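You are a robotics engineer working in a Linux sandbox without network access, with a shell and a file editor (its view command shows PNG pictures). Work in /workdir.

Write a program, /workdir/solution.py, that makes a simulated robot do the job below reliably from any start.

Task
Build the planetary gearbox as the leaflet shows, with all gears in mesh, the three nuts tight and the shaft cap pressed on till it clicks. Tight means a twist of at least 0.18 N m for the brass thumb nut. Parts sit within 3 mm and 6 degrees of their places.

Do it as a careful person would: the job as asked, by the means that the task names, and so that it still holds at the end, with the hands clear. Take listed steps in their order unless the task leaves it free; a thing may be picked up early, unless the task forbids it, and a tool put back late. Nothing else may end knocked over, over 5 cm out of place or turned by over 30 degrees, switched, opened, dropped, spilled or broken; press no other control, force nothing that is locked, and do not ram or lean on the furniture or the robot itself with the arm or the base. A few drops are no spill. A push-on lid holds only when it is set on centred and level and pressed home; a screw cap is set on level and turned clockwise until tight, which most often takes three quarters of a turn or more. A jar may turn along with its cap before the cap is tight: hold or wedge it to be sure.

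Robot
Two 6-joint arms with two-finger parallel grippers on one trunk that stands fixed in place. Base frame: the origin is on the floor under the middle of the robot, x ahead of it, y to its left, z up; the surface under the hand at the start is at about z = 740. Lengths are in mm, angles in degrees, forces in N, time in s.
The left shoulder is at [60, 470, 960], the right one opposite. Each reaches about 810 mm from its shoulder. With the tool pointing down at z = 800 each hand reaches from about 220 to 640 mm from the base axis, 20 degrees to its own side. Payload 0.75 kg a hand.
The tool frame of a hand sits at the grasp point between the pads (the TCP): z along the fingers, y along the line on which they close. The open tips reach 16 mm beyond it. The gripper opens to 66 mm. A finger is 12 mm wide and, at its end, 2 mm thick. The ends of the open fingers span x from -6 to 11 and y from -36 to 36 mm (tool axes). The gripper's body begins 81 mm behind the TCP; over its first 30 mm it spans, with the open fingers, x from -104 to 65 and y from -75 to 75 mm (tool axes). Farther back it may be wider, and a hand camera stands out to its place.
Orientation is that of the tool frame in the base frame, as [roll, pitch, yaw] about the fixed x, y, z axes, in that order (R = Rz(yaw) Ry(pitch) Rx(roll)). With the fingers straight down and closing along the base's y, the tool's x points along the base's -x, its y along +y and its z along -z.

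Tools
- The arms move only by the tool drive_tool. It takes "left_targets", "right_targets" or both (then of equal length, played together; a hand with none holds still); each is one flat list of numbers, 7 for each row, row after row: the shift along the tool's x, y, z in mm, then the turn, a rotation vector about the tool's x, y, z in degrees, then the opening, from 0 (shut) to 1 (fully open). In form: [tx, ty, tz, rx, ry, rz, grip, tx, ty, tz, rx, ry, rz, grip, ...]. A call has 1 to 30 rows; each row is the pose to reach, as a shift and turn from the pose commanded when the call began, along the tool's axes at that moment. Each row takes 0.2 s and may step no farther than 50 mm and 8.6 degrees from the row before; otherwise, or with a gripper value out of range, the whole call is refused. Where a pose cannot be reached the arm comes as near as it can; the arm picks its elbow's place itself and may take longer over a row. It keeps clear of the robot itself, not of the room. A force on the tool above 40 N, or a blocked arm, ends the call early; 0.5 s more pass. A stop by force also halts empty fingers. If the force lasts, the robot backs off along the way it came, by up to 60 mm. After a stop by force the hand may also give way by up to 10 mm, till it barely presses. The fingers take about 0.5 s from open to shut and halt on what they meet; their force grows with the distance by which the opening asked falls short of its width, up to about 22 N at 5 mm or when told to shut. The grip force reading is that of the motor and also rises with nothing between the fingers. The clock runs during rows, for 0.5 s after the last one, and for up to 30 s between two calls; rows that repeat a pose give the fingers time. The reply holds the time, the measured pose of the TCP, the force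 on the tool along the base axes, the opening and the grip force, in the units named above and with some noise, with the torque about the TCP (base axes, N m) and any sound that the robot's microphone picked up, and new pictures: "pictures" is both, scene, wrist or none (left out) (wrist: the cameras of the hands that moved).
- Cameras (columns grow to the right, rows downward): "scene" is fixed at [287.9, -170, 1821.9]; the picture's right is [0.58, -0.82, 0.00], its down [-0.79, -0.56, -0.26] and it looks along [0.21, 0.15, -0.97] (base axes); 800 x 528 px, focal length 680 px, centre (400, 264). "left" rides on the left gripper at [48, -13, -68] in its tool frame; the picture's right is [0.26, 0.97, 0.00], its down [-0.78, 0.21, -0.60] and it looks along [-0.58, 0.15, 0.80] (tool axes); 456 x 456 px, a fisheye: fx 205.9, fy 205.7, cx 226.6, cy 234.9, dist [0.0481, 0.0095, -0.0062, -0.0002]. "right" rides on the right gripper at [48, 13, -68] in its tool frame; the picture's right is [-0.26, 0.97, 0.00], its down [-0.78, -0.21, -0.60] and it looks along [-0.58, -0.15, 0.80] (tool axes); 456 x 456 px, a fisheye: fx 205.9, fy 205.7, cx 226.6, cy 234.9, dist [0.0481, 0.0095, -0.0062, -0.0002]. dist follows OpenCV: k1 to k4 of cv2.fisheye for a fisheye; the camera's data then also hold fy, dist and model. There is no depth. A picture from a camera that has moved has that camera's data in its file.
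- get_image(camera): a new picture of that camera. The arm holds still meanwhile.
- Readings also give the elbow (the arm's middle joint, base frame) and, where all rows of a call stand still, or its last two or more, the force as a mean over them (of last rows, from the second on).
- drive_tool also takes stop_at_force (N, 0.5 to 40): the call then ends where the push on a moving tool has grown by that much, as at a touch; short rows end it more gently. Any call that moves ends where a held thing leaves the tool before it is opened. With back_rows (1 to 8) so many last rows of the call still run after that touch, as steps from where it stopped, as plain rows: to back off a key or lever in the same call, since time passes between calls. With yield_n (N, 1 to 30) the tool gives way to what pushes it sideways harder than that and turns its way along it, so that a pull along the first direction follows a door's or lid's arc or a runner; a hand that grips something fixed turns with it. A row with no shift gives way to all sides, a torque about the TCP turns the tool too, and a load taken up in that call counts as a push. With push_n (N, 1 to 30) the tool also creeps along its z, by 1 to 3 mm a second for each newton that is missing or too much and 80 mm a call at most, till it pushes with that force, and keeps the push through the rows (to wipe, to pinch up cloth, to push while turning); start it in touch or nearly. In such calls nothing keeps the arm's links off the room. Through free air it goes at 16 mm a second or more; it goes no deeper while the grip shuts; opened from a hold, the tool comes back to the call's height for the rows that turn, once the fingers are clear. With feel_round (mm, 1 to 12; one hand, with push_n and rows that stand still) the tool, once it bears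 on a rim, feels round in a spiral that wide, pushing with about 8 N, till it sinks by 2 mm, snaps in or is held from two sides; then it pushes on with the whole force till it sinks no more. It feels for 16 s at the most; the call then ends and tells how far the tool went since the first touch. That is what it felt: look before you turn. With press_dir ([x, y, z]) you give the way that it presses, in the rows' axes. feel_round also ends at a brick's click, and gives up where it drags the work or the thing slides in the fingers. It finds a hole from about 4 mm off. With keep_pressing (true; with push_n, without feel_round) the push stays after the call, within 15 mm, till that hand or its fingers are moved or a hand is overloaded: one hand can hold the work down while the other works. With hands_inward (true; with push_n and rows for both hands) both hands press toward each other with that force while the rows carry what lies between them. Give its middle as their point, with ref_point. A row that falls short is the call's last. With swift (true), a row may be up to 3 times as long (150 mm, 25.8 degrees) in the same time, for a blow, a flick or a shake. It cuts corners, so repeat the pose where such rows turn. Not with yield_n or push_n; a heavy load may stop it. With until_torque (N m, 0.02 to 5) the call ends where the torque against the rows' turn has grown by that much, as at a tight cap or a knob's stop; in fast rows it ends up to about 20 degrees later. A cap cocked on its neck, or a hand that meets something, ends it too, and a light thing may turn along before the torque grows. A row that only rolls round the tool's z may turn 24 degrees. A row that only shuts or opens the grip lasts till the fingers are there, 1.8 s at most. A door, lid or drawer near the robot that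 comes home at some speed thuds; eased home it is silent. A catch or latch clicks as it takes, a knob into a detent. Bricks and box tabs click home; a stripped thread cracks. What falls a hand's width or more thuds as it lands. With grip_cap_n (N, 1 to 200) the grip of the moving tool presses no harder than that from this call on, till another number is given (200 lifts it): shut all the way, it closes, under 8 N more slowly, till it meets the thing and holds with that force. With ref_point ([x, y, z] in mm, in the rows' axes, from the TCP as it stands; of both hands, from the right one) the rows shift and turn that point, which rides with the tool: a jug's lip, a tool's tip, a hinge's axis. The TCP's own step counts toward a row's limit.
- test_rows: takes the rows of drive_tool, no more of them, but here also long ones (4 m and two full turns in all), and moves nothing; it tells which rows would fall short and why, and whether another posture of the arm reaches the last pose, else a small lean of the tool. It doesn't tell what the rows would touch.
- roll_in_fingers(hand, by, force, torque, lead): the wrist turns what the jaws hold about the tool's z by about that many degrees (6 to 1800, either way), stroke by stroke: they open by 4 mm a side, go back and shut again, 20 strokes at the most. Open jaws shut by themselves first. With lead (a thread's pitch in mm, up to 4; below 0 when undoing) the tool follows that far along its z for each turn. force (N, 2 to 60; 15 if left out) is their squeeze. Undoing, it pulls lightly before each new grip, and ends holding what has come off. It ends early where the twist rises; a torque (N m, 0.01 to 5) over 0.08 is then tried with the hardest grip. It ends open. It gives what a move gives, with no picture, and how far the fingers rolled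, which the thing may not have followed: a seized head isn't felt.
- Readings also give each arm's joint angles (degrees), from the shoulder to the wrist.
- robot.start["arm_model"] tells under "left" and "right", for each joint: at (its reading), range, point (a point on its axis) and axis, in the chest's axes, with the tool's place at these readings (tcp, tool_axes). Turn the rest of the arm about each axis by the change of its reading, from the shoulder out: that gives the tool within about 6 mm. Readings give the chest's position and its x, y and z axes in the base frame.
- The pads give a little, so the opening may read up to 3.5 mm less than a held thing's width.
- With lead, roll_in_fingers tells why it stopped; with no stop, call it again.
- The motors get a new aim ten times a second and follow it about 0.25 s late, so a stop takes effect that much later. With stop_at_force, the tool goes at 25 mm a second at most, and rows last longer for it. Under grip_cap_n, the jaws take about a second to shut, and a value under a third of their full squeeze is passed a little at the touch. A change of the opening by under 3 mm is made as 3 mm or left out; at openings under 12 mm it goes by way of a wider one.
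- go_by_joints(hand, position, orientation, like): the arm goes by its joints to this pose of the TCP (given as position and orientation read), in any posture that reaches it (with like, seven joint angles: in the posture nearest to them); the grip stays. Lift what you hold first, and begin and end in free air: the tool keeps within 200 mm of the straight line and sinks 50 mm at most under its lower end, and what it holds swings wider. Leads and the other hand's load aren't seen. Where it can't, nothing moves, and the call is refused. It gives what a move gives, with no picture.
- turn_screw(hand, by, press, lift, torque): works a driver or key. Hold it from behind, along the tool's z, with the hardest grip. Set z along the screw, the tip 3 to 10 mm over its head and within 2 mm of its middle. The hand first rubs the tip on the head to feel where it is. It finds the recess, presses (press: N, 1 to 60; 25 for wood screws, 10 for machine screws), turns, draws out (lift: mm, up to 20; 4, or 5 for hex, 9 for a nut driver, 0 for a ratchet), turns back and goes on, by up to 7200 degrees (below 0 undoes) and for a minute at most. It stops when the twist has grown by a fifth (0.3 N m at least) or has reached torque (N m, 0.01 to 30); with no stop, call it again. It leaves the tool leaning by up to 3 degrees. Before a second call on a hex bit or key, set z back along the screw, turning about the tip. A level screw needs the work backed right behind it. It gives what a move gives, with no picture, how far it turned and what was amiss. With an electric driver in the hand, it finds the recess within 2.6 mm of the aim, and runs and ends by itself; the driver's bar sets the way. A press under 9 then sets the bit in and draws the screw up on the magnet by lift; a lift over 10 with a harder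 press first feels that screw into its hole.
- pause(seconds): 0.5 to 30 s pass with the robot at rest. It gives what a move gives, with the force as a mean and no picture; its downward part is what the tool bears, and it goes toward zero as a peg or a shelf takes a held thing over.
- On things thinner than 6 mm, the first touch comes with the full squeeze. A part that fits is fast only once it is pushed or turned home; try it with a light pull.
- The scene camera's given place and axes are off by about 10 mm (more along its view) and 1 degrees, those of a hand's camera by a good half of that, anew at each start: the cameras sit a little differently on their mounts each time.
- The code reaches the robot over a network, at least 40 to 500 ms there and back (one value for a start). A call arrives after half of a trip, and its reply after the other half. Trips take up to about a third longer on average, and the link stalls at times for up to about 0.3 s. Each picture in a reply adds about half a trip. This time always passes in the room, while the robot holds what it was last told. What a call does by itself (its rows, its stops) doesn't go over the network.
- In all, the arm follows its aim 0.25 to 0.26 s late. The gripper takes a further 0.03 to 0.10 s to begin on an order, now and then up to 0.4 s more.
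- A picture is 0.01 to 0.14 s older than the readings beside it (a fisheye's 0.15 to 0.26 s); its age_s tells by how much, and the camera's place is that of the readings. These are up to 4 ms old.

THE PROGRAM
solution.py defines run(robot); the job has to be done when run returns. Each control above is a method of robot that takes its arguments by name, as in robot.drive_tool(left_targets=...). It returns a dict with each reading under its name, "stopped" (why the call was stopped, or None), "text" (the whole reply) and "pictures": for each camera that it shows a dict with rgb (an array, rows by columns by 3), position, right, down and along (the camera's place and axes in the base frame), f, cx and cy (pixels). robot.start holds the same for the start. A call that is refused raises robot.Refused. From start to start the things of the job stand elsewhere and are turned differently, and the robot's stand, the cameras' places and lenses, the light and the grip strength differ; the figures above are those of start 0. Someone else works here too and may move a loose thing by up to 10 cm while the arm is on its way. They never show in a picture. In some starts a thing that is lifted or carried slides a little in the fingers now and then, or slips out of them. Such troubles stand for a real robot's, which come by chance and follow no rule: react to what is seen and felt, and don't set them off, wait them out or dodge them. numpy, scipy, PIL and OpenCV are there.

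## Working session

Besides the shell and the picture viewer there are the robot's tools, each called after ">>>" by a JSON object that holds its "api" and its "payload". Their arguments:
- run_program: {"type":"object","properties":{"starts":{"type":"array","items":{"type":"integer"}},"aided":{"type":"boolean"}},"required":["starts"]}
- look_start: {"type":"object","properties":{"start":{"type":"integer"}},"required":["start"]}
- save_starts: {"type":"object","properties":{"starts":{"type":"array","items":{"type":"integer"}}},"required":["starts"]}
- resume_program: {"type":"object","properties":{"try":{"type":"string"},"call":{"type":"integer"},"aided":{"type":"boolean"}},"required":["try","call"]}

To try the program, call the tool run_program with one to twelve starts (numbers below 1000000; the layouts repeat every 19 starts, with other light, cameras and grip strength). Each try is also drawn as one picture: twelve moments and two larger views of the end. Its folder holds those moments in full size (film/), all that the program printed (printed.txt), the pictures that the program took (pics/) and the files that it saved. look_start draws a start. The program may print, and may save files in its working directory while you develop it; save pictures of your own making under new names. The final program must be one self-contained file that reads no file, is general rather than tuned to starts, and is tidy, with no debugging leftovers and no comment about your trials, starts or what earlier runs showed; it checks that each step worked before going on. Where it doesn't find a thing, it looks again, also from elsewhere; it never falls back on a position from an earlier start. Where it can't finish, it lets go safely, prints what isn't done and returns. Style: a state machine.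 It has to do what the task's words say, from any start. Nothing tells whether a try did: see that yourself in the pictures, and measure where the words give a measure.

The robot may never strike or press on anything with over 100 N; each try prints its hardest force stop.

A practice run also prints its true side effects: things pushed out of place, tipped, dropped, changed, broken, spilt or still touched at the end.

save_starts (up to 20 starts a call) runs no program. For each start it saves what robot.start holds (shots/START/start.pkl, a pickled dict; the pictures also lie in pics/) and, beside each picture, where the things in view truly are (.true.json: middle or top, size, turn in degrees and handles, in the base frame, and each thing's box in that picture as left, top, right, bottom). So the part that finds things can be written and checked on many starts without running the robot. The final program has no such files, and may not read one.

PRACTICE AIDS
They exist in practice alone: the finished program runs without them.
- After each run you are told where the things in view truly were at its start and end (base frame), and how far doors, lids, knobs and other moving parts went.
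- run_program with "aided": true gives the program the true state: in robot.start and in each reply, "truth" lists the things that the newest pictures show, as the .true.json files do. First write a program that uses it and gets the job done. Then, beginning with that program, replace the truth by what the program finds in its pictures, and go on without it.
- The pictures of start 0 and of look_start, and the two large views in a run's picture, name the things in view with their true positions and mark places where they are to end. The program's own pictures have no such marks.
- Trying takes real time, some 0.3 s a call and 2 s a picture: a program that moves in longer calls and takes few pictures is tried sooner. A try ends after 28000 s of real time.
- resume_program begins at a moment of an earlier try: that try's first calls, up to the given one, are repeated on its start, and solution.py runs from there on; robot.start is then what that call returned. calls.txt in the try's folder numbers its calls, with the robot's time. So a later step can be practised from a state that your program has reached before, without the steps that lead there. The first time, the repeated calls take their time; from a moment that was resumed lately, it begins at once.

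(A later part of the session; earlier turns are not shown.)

>>> {"api": "run_program", "payload": {"starts": [114,115,118,119,120,121,125,128], "aided": true}}

```text
start 114: the program ran to its end; ended at 525 s after 212 calls; force stops 0; side effects: none; picture: runs/060_start114/film.png
truly, at the start (base frame, mm): steel dowel middle [430.0, 150.0, 763.0], turned -90.0 degrees; planet gear middle [440.0, 395.0, 759.0], turned -90.0 degrees; steel dowel middle [488.0, 150.0, 763.0], turned -90.0 degrees; planet gear middle [445.0, 207.0, 755.0], turned -16.0 degrees; steel dowel middle [546.0, 150.0, 763.0], turned -90.0 degrees; planet gear middle [376.0, 145.0, 753.0], turned 53.0 degrees; blue bearing middle [510.0, 400.0, 757.0], turned -90.0 degrees; blue bearing middle [510.0, 340.0, 757.0], turned -90.0 degrees; blue bearing middle [510.0, 280.0, 757.0], turned -90.0 degrees; blue bearing middle [510.0, 220.0, 757.0], turned -90.0 degrees; sun gear middle [640.0, 210.0, 780.0], turned -90.0 degrees; ring gear middle [645.0, 360.0, 760.0], turned 148.0 degrees; three-armed cover middle [601.0, -320.0, 761.0], turned -90.0 degrees; hand crank middle [686.0, -87.0, 765.0], turned 92.0 degrees; brass thumb nut middle [435.0, -140.0, 758.0], turned -90.0 degrees; brass thumb nut middle [435.0, -205.0, 758.0], turned -90.0 degrees
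truly, at the end (base frame, mm): steel dowel middle [431.0, 150.0, 763.0], turned -92.0 degrees; planet gear middle [440.0, 395.0, 759.0], turned -90.0 degrees; steel dowel middle [507.0, 42.0, 775.0], turned -38.0 degrees; planet gear middle [445.0, 207.0, 755.0], turned -16.0 degrees; steel dowel middle [561.0, 10.0, 775.0], turned -171.0 degrees; planet gear middle [376.0, 145.0, 753.0], turned 53.0 degrees; blue bearing middle [510.0, 400.0, 757.0], turned -90.0 degrees; blue bearing middle [510.0, 340.0, 757.0], turned -90.0 degrees; blue bearing middle [510.0, 280.0, 757.0], turned -90.0 degrees; blue bearing middle [510.0, 220.0, 757.0], turned -90.0 degrees; sun gear middle [640.0, 210.0, 780.0], turned -90.0 degrees; ring gear middle [645.0, 360.0, 760.0], turned 148.0 degrees; three-armed cover middle [601.0, -320.0, 761.0], turned -90.0 degrees; hand crank middle [686.0, -86.0, 765.0], turned 92.0 degrees; brass thumb nut middle [435.0, -140.0, 758.0], turned -90.0 degrees; brass thumb nut middle [435.0, -205.0, 758.0], turned -90.0 degrees
[' 212 == choose 2 right t 524.3'] 3 setbacks calls 212 real 340 cpu 35

start 115: the program ran to its end; ended at 739 s after 327 calls; force stops 3, the hardest at 40 N; side effects: none; picture: runs/060_start115/film.png
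truly, at the start (base frame, mm): steel dowel middle [480.0, 150.0, 763.0], turned -90.0 degrees; planet gear middle [490.0, 395.0, 759.0], turned -90.0 degrees; steel dowel middle [538.0, 150.0, 763.0], turned -90.0 degrees; planet gear middle [490.0, 320.0, 759.0], turned -90.0 degrees; steel dowel middle [596.0, 150.0, 763.0], turned -90.0 degrees; planet gear middle [416.0, 164.0, 751.0], turned -126.0 degrees; blue bearing middle [560.0, 400.0, 757.0], turned -90.0 degrees; blue bearing middle [560.0, 340.0, 757.0], turned -90.0 degrees; blue bearing middle [560.0, 280.0, 757.0], turned -90.0 degrees; blue bearing middle [560.0, 220.0, 757.0], turned -90.0 degrees; sun gear middle [690.0, 210.0, 780.0], turned -90.0 degrees; ring gear middle [753.0, 345.0, 757.0], turned -35.0 degrees; three-armed cover middle [651.0, -320.0, 761.0], turned -90.0 degrees; hand crank middle [685.0, -159.0, 765.0], turned -90.0 degrees; brass thumb nut middle [485.0, -140.0, 758.0], turned -90.0 degrees; brass thumb nut middle [485.0, -205.0, 758.0], turned -90.0 degrees
truly, at the end (base frame, mm): steel dowel middle [536.0, 81.0, 775.0], turned -91.0 degrees; planet gear middle [493.0, 395.0, 759.0], turned -90.0 degrees; steel dowel middle [613.0, 9.0, 775.0], turned -147.0 degrees; planet gear middle [493.0, 320.0, 759.0], turned -90.0 degrees; steel dowel middle [589.0, 140.0, 752.0], turned -108.0 degrees; planet gear middle [413.0, 164.0, 747.0], turned -127.0 degrees; blue bearing middle [563.0, 400.0, 757.0], turned -90.0 degrees; blue bearing middle [563.0, 340.0, 757.0], turned -90.0 degrees; blue bearing middle [563.0, 279.0, 757.0], turned -90.0 degrees; blue bearing middle [563.0, 220.0, 757.0], turned -90.0 degrees; sun gear middle [693.0, 209.0, 780.0], turned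 -90.0 degrees; ring gear middle [755.0, 345.0, 757.0], turned -35.0 degrees; three-armed cover middle [653.0, -321.0, 761.0], turned -90.0 degrees; hand crank middle [687.0, -159.0, 765.0], turned -90.0 degrees; brass thumb nut middle [487.0, -140.0, 758.0], turned -90.0 degrees; brass thumb nut middle [487.0, -205.0, 758.0], turned -90.0 degrees
[' 327 == recover 1 left t 739.0'] 19 setbacks calls 327 real 529 cpu 79

start 118: the program ran to its end; ended at 395 s after 188 calls; force stops 0; side effects: none; picture: runs/060_start118/film.png
truly, at the start (base frame, mm): steel dowel middle [480.0, 150.0, 763.0], turned -90.0 degrees; planet gear middle [490.0, 395.0, 759.0], turned -90.0 degrees; steel dowel middle [538.0, 150.0, 763.0], turned -90.0 degrees; planet gear middle [384.0, 209.0, 747.0], turned -25.0 degrees; steel dowel middle [596.0, 150.0, 763.0], turned -90.0 degrees; planet gear middle [504.0, 201.0, 755.0], turned -144.0 degrees; blue bearing middle [560.0, 400.0, 757.0], turned -90.0 degrees; blue bearing middle [560.0, 340.0, 757.0], turned -90.0 degrees; blue bearing middle [560.0, 280.0, 757.0], turned -90.0 degrees; blue bearing middle [560.0, 220.0, 757.0], turned -90.0 degrees; sun gear middle [690.0, 210.0, 780.0], turned -90.0 degrees; ring gear middle [701.0, 370.0, 759.0], turned 32.0 degrees; three-armed cover middle [651.0, -320.0, 761.0], turned -90.0 degrees; hand crank middle [685.0, -159.0, 765.0], turned -90.0 degrees; brass thumb nut middle [485.0, -140.0, 758.0], turned -90.0 degrees; brass thumb nut middle [485.0, -205.0, 758.0], turned -90.0 degrees
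truly, at the end (base frame, mm): steel dowel middle [557.0, 41.0, 775.0], turned 10.0 degrees; planet gear middle [490.0, 395.0, 759.0], turned -90.0 degrees; steel dowel middle [611.0, 10.0, 775.0], turned -41.0 degrees; planet gear middle [384.0, 209.0, 747.0], turned -25.0 degrees; steel dowel middle [594.0, 37.0, 764.0], turned -18.0 degrees; planet gear middle [504.0, 201.0, 755.0], turned -144.0 degrees; blue bearing middle [560.0, 400.0, 757.0], turned -90.0 degrees; blue bearing middle [560.0, 340.0, 757.0], turned -90.0 degrees; blue bearing middle [560.0, 280.0, 757.0], turned -90.0 degrees; blue bearing middle [560.0, 220.0, 757.0], turned -90.0 degrees; sun gear middle [690.0, 210.0, 780.0], turned -90.0 degrees; ring gear middle [701.0, 370.0, 759.0], turned 32.0 degrees; three-armed cover middle [651.0, -320.0, 761.0], turned -90.0 degrees; hand crank middle [685.0, -159.0, 765.0], turned -90.0 degrees; brass thumb nut middle [485.0, -140.0, 758.0], turned -90.0 degrees; brass thumb nut middle [485.0, -205.0, 758.0], turned -90.0 degrees
[' 188 == choose 2 left t 395.1'] 4 setbacks calls 188 real 284 cpu 31

start 119: the program ran to its end; ended at 347 s after 151 calls; force stops 0; side effects: none; picture: runs/060_start119/film.png
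truly, at the start (base frame, mm): steel dowel middle [430.0, 250.0, 763.0], turned -90.0 degrees; planet gear middle [440.0, 495.0, 759.0], turned -90.0 degrees; steel dowel middle [488.0, 250.0, 763.0], turned -90.0 degrees; planet gear middle [348.0, 281.0, 747.0], turned 170.0 degrees; steel dowel middle [546.0, 250.0, 763.0], turned -90.0 degrees; planet gear middle [435.0, 302.0, 755.0], turned 7.0 degrees; blue bearing middle [510.0, 500.0, 757.0], turned -90.0 degrees; blue bearing middle [510.0, 440.0, 757.0], turned -90.0 degrees; blue bearing middle [510.0, 380.0, 757.0], turned -90.0 degrees; blue bearing middle [510.0, 320.0, 757.0], turned -90.0 degrees; sun gear middle [640.0, 310.0, 780.0], turned -90.0 degrees; ring gear middle [707.0, 452.0, 756.0], turned -176.0 degrees; three-armed cover middle [601.0, -220.0, 761.0], turned -90.0 degrees; hand crank middle [635.0, -59.0, 765.0], turned -90.0 degrees; brass thumb nut middle [359.0, -144.0, 747.0], turned -61.0 degrees; brass thumb nut middle [435.0, -105.0, 758.0], turned -90.0 degrees
truly, at the end (base frame, mm): steel dowel middle [430.0, 250.0, 763.0], turned -90.0 degrees; planet gear middle [440.0, 495.0, 759.0], turned -90.0 degrees; steel dowel middle [507.0, 141.0, 775.0], turned -114.0 degrees; planet gear middle [348.0, 281.0, 747.0], turned 170.0 degrees; steel dowel middle [561.0, 110.0, 775.0], turned -102.0 degrees; planet gear middle [435.0, 302.0, 755.0], turned 7.0 degrees; blue bearing middle [510.0, 500.0, 757.0], turned -90.0 degrees; blue bearing middle [510.0, 440.0, 757.0], turned -90.0 degrees; blue bearing middle [510.0, 380.0, 757.0], turned -90.0 degrees; blue bearing middle [510.0, 320.0, 757.0], turned -90.0 degrees; sun gear middle [640.0, 310.0, 780.0], turned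 -90.0 degrees; ring gear middle [707.0, 452.0, 756.0], turned -176.0 degrees; three-armed cover middle [601.0, -220.0, 761.0], turned -90.0 degrees; hand crank middle [635.0, -59.0, 765.0], turned -90.0 degrees; brass thumb nut middle [359.0, -144.0, 747.0], turned -61.0 degrees; brass thumb nut middle [435.0, -105.0, 758.0], turned -90.0 degrees
[' 151 == choose 2 left t 346.4'] 2 setbacks calls 151 real 230 cpu 20

start 120: the program ran to its end; ended at 412 s after 165 calls; force stops 0; side effects: none; picture: runs/060_start120/film.png
truly, at the start (base frame, mm): steel dowel middle [480.0, 100.0, 763.0], turned -90.0 degrees; planet gear middle [436.0, 60.0, 755.0], turned -7.0 degrees; steel dowel middle [538.0, 100.0, 763.0], turned -90.0 degrees; planet gear middle [490.0, 270.0, 759.0], turned -90.0 degrees; steel dowel middle [596.0, 100.0, 763.0], turned -90.0 degrees; planet gear middle [425.0, 136.0, 752.0], turned -165.0 degrees; blue bearing middle [560.0, 350.0, 757.0], turned -90.0 degrees; blue bearing middle [560.0, 290.0, 757.0], turned -90.0 degrees; blue bearing middle [560.0, 230.0, 757.0], turned -90.0 degrees; blue bearing middle [560.0, 170.0, 757.0], turned -90.0 degrees; sun gear middle [690.0, 160.0, 780.0], turned -90.0 degrees; ring gear middle [756.0, 325.0, 755.0], turned -177.0 degrees; three-armed cover middle [651.0, -370.0, 761.0], turned -90.0 degrees; hand crank middle [685.0, -209.0, 765.0], turned -90.0 degrees; brass thumb nut middle [485.0, -190.0, 758.0], turned -90.0 degrees; brass thumb nut middle [485.0, -255.0, 758.0], turned -90.0 degrees
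truly, at the end (base frame, mm): steel dowel middle [611.0, -40.0, 775.0], turned -112.0 degrees; planet gear middle [436.0, 60.0, 755.0], turned -7.0 degrees; steel dowel middle [538.0, 100.0, 763.0], turned -90.0 degrees; planet gear middle [490.0, 270.0, 759.0], turned -90.0 degrees; steel dowel middle [557.0, -9.0, 775.0], turned 161.0 degrees; planet gear middle [425.0, 136.0, 752.0], turned -165.0 degrees; blue bearing middle [560.0, 350.0, 757.0], turned -90.0 degrees; blue bearing middle [560.0, 290.0, 757.0], turned -90.0 degrees; blue bearing middle [560.0, 230.0, 757.0], turned -90.0 degrees; blue bearing middle [560.0, 170.0, 757.0], turned -90.0 degrees; sun gear middle [690.0, 160.0, 780.0], turned -90.0 degrees; ring gear middle [756.0, 325.0, 755.0], turned -177.0 degrees; three-armed cover middle [651.0, -370.0, 761.0], turned -90.0 degrees; hand crank middle [685.0, -208.0, 765.0], turned -90.0 degrees; brass thumb nut middle [485.0, -190.0, 758.0], turned -90.0 degrees; brass thumb nut middle [485.0, -255.0, 758.0], turned -90.0 degrees
[' 165 == choose 2 left t 412.2'] 4 setbacks calls 165 real 275 cpu 26

start 121: the program ran to its end; ended at 368 s after 166 calls; force stops 0; side effects: none; picture: runs/060_start121/film.png
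truly, at the start (base frame, mm): steel dowel middle [430.0, 250.0, 763.0], turned -90.0 degrees; planet gear middle [440.0, 495.0, 759.0], turned -90.0 degrees; steel dowel middle [488.0, 250.0, 763.0], turned -90.0 degrees; planet gear middle [440.0, 420.0, 759.0], turned -90.0 degrees; steel dowel middle [546.0, 250.0, 763.0], turned -90.0 degrees; planet gear middle [372.0, 253.0, 752.0], turned 145.0 degrees; blue bearing middle [510.0, 500.0, 757.0], turned -90.0 degrees; blue bearing middle [510.0, 440.0, 757.0], turned -90.0 degrees; blue bearing middle [510.0, 380.0, 757.0], turned -90.0 degrees; blue bearing middle [510.0, 320.0, 757.0], turned -90.0 degrees; sun gear middle [640.0, 310.0, 780.0], turned -90.0 degrees; ring gear middle [692.0, 479.0, 755.0], turned 114.0 degrees; three-armed cover middle [601.0, -220.0, 761.0], turned -90.0 degrees; hand crank middle [675.0, 92.0, 765.0], turned 95.0 degrees; brass thumb nut middle [386.0, -148.0, 755.0], turned -113.0 degrees; brass thumb nut middle [435.0, -105.0, 758.0], turned -90.0 degrees
truly, at the end (base frame, mm): planet gear middle [440.0, 495.0, 759.0], turned -90.0 degrees; steel dowel middle [507.0, 141.0, 775.0], turned -100.0 degrees; planet gear middle [440.0, 420.0, 759.0], turned -90.0 degrees; steel dowel middle [561.0, 110.0, 775.0], turned -75.0 degrees; planet gear middle [372.0, 253.0, 752.0], turned 145.0 degrees; blue bearing middle [510.0, 500.0, 757.0], turned -90.0 degrees; blue bearing middle [510.0, 440.0, 757.0], turned -90.0 degrees; blue bearing middle [510.0, 380.0, 757.0], turned -90.0 degrees; blue bearing middle [510.0, 320.0, 757.0], turned -90.0 degrees; sun gear middle [640.0, 310.0, 780.0], turned -90.0 degrees; ring gear middle [692.0, 479.0, 755.0], turned 114.0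 degrees; three-armed cover middle [601.0, -220.0, 761.0], turned -90.0 degrees; hand crank middle [675.0, 92.0, 765.0], turned 95.0 degrees; brass thumb nut middle [386.0, -148.0, 755.0], turned -113.0 degrees; brass thumb nut middle [435.0, -105.0, 758.0], turned -90.0 degrees; brass thumb nut middle [467.0, -319.0, 755.0], turned -117.0 degrees
[' 166 == choose 2 left t 367.7'] 2 setbacks calls 166 real 258 cpu 20

start 125: the program ran to its end; ended at 437 s after 190 calls; force stops 0; side effects: none; picture: runs/060_start125/film.png
truly, at the start (base frame, mm): steel dowel middle [430.0, 250.0, 763.0], turned -90.0 degrees; planet gear middle [440.0, 495.0, 759.0], turned -90.0 degrees; steel dowel middle [488.0, 250.0, 763.0], turned -90.0 degrees; planet gear middle [440.0, 420.0, 759.0], turned -90.0 degrees; steel dowel middle [670.0, 164.0, 763.0], turned -108.0 degrees; planet gear middle [351.0, 251.0, 747.0], turned 58.0 degrees; blue bearing middle [510.0, 500.0, 757.0], turned -90.0 degrees; blue bearing middle [510.0, 440.0, 757.0], turned -90.0 degrees; blue bearing middle [510.0, 380.0, 757.0], turned -90.0 degrees; blue bearing middle [510.0, 320.0, 757.0], turned -90.0 degrees; sun gear middle [640.0, 310.0, 780.0], turned -90.0 degrees; ring gear middle [695.0, 462.0, 757.0], turned -59.0 degrees; three-armed cover middle [601.0, -220.0, 761.0], turned -90.0 degrees; hand crank middle [635.0, -59.0, 765.0], turned -90.0 degrees; brass thumb nut middle [435.0, -149.0, 755.0], turned -2.0 degrees; brass thumb nut middle [435.0, -105.0, 758.0], turned -90.0 degrees
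truly, at the end (base frame, mm): steel dowel middle [506.0, 141.0, 775.0], turned -114.0 degrees; planet gear middle [440.0, 495.0, 759.0], turned -90.0 degrees; steel dowel middle [499.0, 204.0, 763.0], turned -94.0 degrees; planet gear middle [440.0, 420.0, 759.0], turned -90.0 degrees; steel dowel middle [560.0, 110.0, 775.0], turned -105.0 degrees; planet gear middle [351.0, 251.0, 747.0], turned 58.0 degrees; blue bearing middle [510.0, 500.0, 757.0], turned -90.0 degrees; blue bearing middle [510.0, 440.0, 757.0], turned -90.0 degrees; blue bearing middle [510.0, 380.0, 757.0], turned -90.0 degrees; blue bearing middle [510.0, 320.0, 757.0], turned -90.0 degrees; sun gear middle [640.0, 310.0, 780.0], turned -90.0 degrees; ring gear middle [695.0, 462.0, 757.0], turned -59.0 degrees; three-armed cover middle [601.0, -220.0, 761.0], turned -90.0 degrees; hand crank middle [635.0, -58.0, 765.0], turned -90.0 degrees; brass thumb nut middle [435.0, -149.0, 755.0], turned -2.0 degrees; brass thumb nut middle [435.0, -105.0, 758.0], turned -90.0 degrees
[' 190 == choose 2 left t 436.8'] 5 setbacks calls 190 real 305 cpu 35

start 128: the program ran to its end; ended at 486 s after 195 calls; force stops 0; side effects: none; picture: runs/060_start128/film.png
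truly, at the start (base frame, mm): steel dowel middle [430.0, 250.0, 763.0], turned -90.0 degrees; planet gear middle [440.0, 495.0, 759.0], turned -90.0 degrees; steel dowel middle [488.0, 250.0, 763.0], turned -90.0 degrees; planet gear middle [377.0, 209.0, 753.0], turned 177.0 degrees; steel dowel middle [682.0, 151.0, 763.0], turned 29.0 degrees; planet gear middle [379.0, 290.0, 753.0], turned 138.0 degrees; blue bearing middle [510.0, 500.0, 757.0], turned -90.0 degrees; blue bearing middle [510.0, 440.0, 757.0], turned -90.0 degrees; blue bearing middle [510.0, 380.0, 757.0], turned -90.0 degrees; blue bearing middle [510.0, 320.0, 757.0], turned -90.0 degrees; sun gear middle [640.0, 310.0, 780.0], turned -90.0 degrees; ring gear middle [697.0, 431.0, 757.0], turned -23.0 degrees; three-armed cover middle [601.0, -220.0, 761.0], turned -90.0 degrees; hand crank middle [635.0, -59.0, 765.0], turned -90.0 degrees; brass thumb nut middle [367.0, -144.0, 747.0], turned 171.0 degrees; brass thumb nut middle [432.0, -145.0, 755.0], turned 80.0 degrees
truly, at the end (base frame, mm): steel dowel middle [507.0, 141.0, 775.0], turned -107.0 degrees; planet gear middle [440.0, 495.0, 759.0], turned -90.0 degrees; steel dowel middle [541.0, 174.0, 775.0], turned -70.0 degrees; planet gear middle [377.0, 209.0, 753.0], turned 177.0 degrees; steel dowel middle [561.0, 110.0, 775.0], turned -26.0 degrees; planet gear middle [324.0, 362.0, 747.0], turned 91.0 degrees; blue bearing middle [510.0, 500.0, 757.0], turned -90.0 degrees; blue bearing middle [510.0, 440.0, 757.0], turned -90.0 degrees; blue bearing middle [510.0, 380.0, 757.0], turned -90.0 degrees; blue bearing middle [510.0, 320.0, 757.0], turned -90.0 degrees; sun gear middle [640.0, 310.0, 780.0], turned -90.0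 degrees; ring gear middle [697.0, 431.0, 757.0], turned -23.0 degrees; three-armed cover middle [601.0, -220.0, 761.0], turned -90.0 degrees; hand crank middle [635.0, -59.0, 765.0], turned -90.0 degrees; brass thumb nut middle [367.0, -144.0, 747.0], turned 171.0 degrees; brass thumb nut middle [432.0, -145.0, 755.0], turned 80.0 degrees
[' 195 == choose 2 left t 486.3'] 5 setbacks calls 195 real 315 cpu 34
```

```bash
cd /workdir; for d in runs/060_*; do echo "$d: $(grep -E 'DROP|!!|advance|carry|Error' $d/notes.txt | sed -E 's/ +/ /g; s/^ ?([0-9]+) carry (l|r)[a-z]+ ([0-9]+)[.0-9]* ?(relay)?.*lean (-?[0-9]+) width ([0-9]+).*/\1 C\2\3\4,L\5,w\6/; s/(DROP [0-9.]+).*/\1/; s/== advance.*/OK/' | cut -c1-60 | tr '\n' ';')"; done
```

```text
runs/060_start114: 47 Cl3,L37,w8; 57 DROP 0.45; 59 !! dropped on purpose;68 Cl27relay,L37,w8; 91 !! its edges do not show clearly;103 Cl10,L-41,w8; 132 OK;135 Cl3,L33,w8; 146 DROP 0.0; 148 !! dropped on purpose;156 Cl22relay,L37,w8;183 Cr10,L-41,w8; 212 OK;
runs/060_start115: 47 Cl5,L44,w8; 56 DROP 0.15; 58 !! dropped on purpose;67 Cl23relay,L24,w8; 78 !! the fingers do not get down beside it;83 Cl31relay,L24,w8; 95 !! the fingers do not get down beside it; 100 !! its edges do not show clearly;107 Cl36relay,L37,w8; 115 !! the fingers have not got it;122 Cl38relay,L37,w8; 139 !! the fingers do not get down beside it;144 Cl48relay,L37,w8; 160 !! the fingers do not get down beside it;167 Cl50relay,L24,w8; 180 !! the fingers do not get down beside it; 185 !! neither hand can take it;213 Cl5,L44,w8; 244 OK;247 Cl4,L33,w8; 256 DROP 0.6; 258 !! dropped on purpose; 267 !! it has been moved; 271 !! its edges do not show clearly; 278 !! its edges do not show clearly; 304 !! it has been moved; 307 !! it has been moved; 310 !! its edges do not show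 clearly; 317 !! stopped in row 3 (left hand): the force on the tool ; 322 !! stopped in row 4 (left hand): the force on the tool ; 327 !! stopped in row 3 (left hand): the force on the tool ;
runs/060_start118: 45 Cl4,L41,w8; 56 DROP 0.6; 58 !! dropped on purpose; 66 !! neither hand can take it; 72 !! neither hand can take it;100 Cl5,L44,w8; 129 OK;132 Cl4,L33,w8; 148 DROP 0.15; 150 !! dropped on purpose;158 Cl11,L-41,w8; 188 OK;
runs/060_start119: 45 Cl4,L33,w8; 60 DROP 0.3; 62 !! dropped on purpose;71 Cl3,L33,w8; 96 OK;101 Cl4,L28,w8; 111 DROP 0.75; 113 !! dropped on purpose;122 Cl3,L33,w8; 151 OK;
runs/060_start120: 45 Cr4,L41,w8; 62 DROP 0.0; 64 !! dropped on purpose; 74 !! it has been moved; 78 !! its edges do not show clearly;86 Cr8,L41,w8; 112 OK;118 Cl3,L37,w8; 127 DROP 0.45; 129 !! dropped on purpose;138 Cl15,L-44,w8; 165 OK;
runs/060_start121: 47 Cl3,L33,w8; 56 DROP 0.75; 58 !! dropped on purpose;67 Cl4,L33,w8; 111 OK;115 Cl4,L28,w8; 126 DROP 0.3; 128 !! dropped on purpose;138 Cl4,L28,w8; 166 OK;
runs/060_start125: 45 Cl5,L41,w8; 53 DROP 0.0; 55 !! dropped on purpose;64 Cl5,L28,w8; 94 OK;97 Cl4,L28,w8; 107 DROP 0.45; 109 !! dropped on purpose; 120 !! it has been moved; 123 !! its edges do not show clearly; 130 !! its edges do not show clearly;157 Cl4,L28,w8; 190 OK;
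runs/060_start128: 46 Cl4,L33,w8; 58 DROP 0.6; 60 !! dropped on purpose; 69 !! it has been moved; 73 !! its edges do not show clearly; 79 !! its edges do not show clearly;105 Cl5,L41,w8; 132 OK;136 Cl4,L28,w8; 147 DROP 0.15; 149 !! dropped on purpose;158 Cl4,L28,w8; 195 OK;
```

```bash
cd /workdir && ls && wc -l src/*.py && cat dev/x60.py
```

```text
build.py
dev
nt.sh
old
pics
runs
shots
solution.py
src
src_058
start0
v
   158 src/a_geom.py
   367 src/b_vision.py
   277 src/c_parts.py
   352 src/d_arm.py
   168 src/e_plan.py
   200 src/f_survey.py
   238 src/g_work.py
   145 src/h_skills.py
   513 src/z_run.py
  2418 total
STOP_AT = 2
MAX_SETBACKS = 9
def main(robot):
    job = Job(robot)
    real = Job.hover
    done = set()
    def hover(self):
        if self.step in done:
            return real(self)
        done.add(self.step)
        hand, carry, work = self.hand, self.carry, self.work
        share = (0.0, 0.15, 0.3, 0.45, 0.6, 0.75)[(int(abs(self.robot.start['left_position'][0]) * 10) + 2 * self.step + self.step % 2) % 6]
        there = raised(carry.goal @ inverse(carry.held), 35)
        goal = hand.tool_at((1 - share) * hand.joints + share * hand.joints_for(there))
        hand.peek(goal @ pose(axes=turn(np.array([6.0, 0, 0]))), work.drums(self.part), self.load)
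        note('DROP', share, (hand.tool @ carry.held)[:3, 3])
        hand.grip(25)
        hand.grip(0)
        raise Trouble('dropped on purpose')
    hover.__name__ = 'hover'
    Job.hover = hover
    return job.run(job.calibrate)
```

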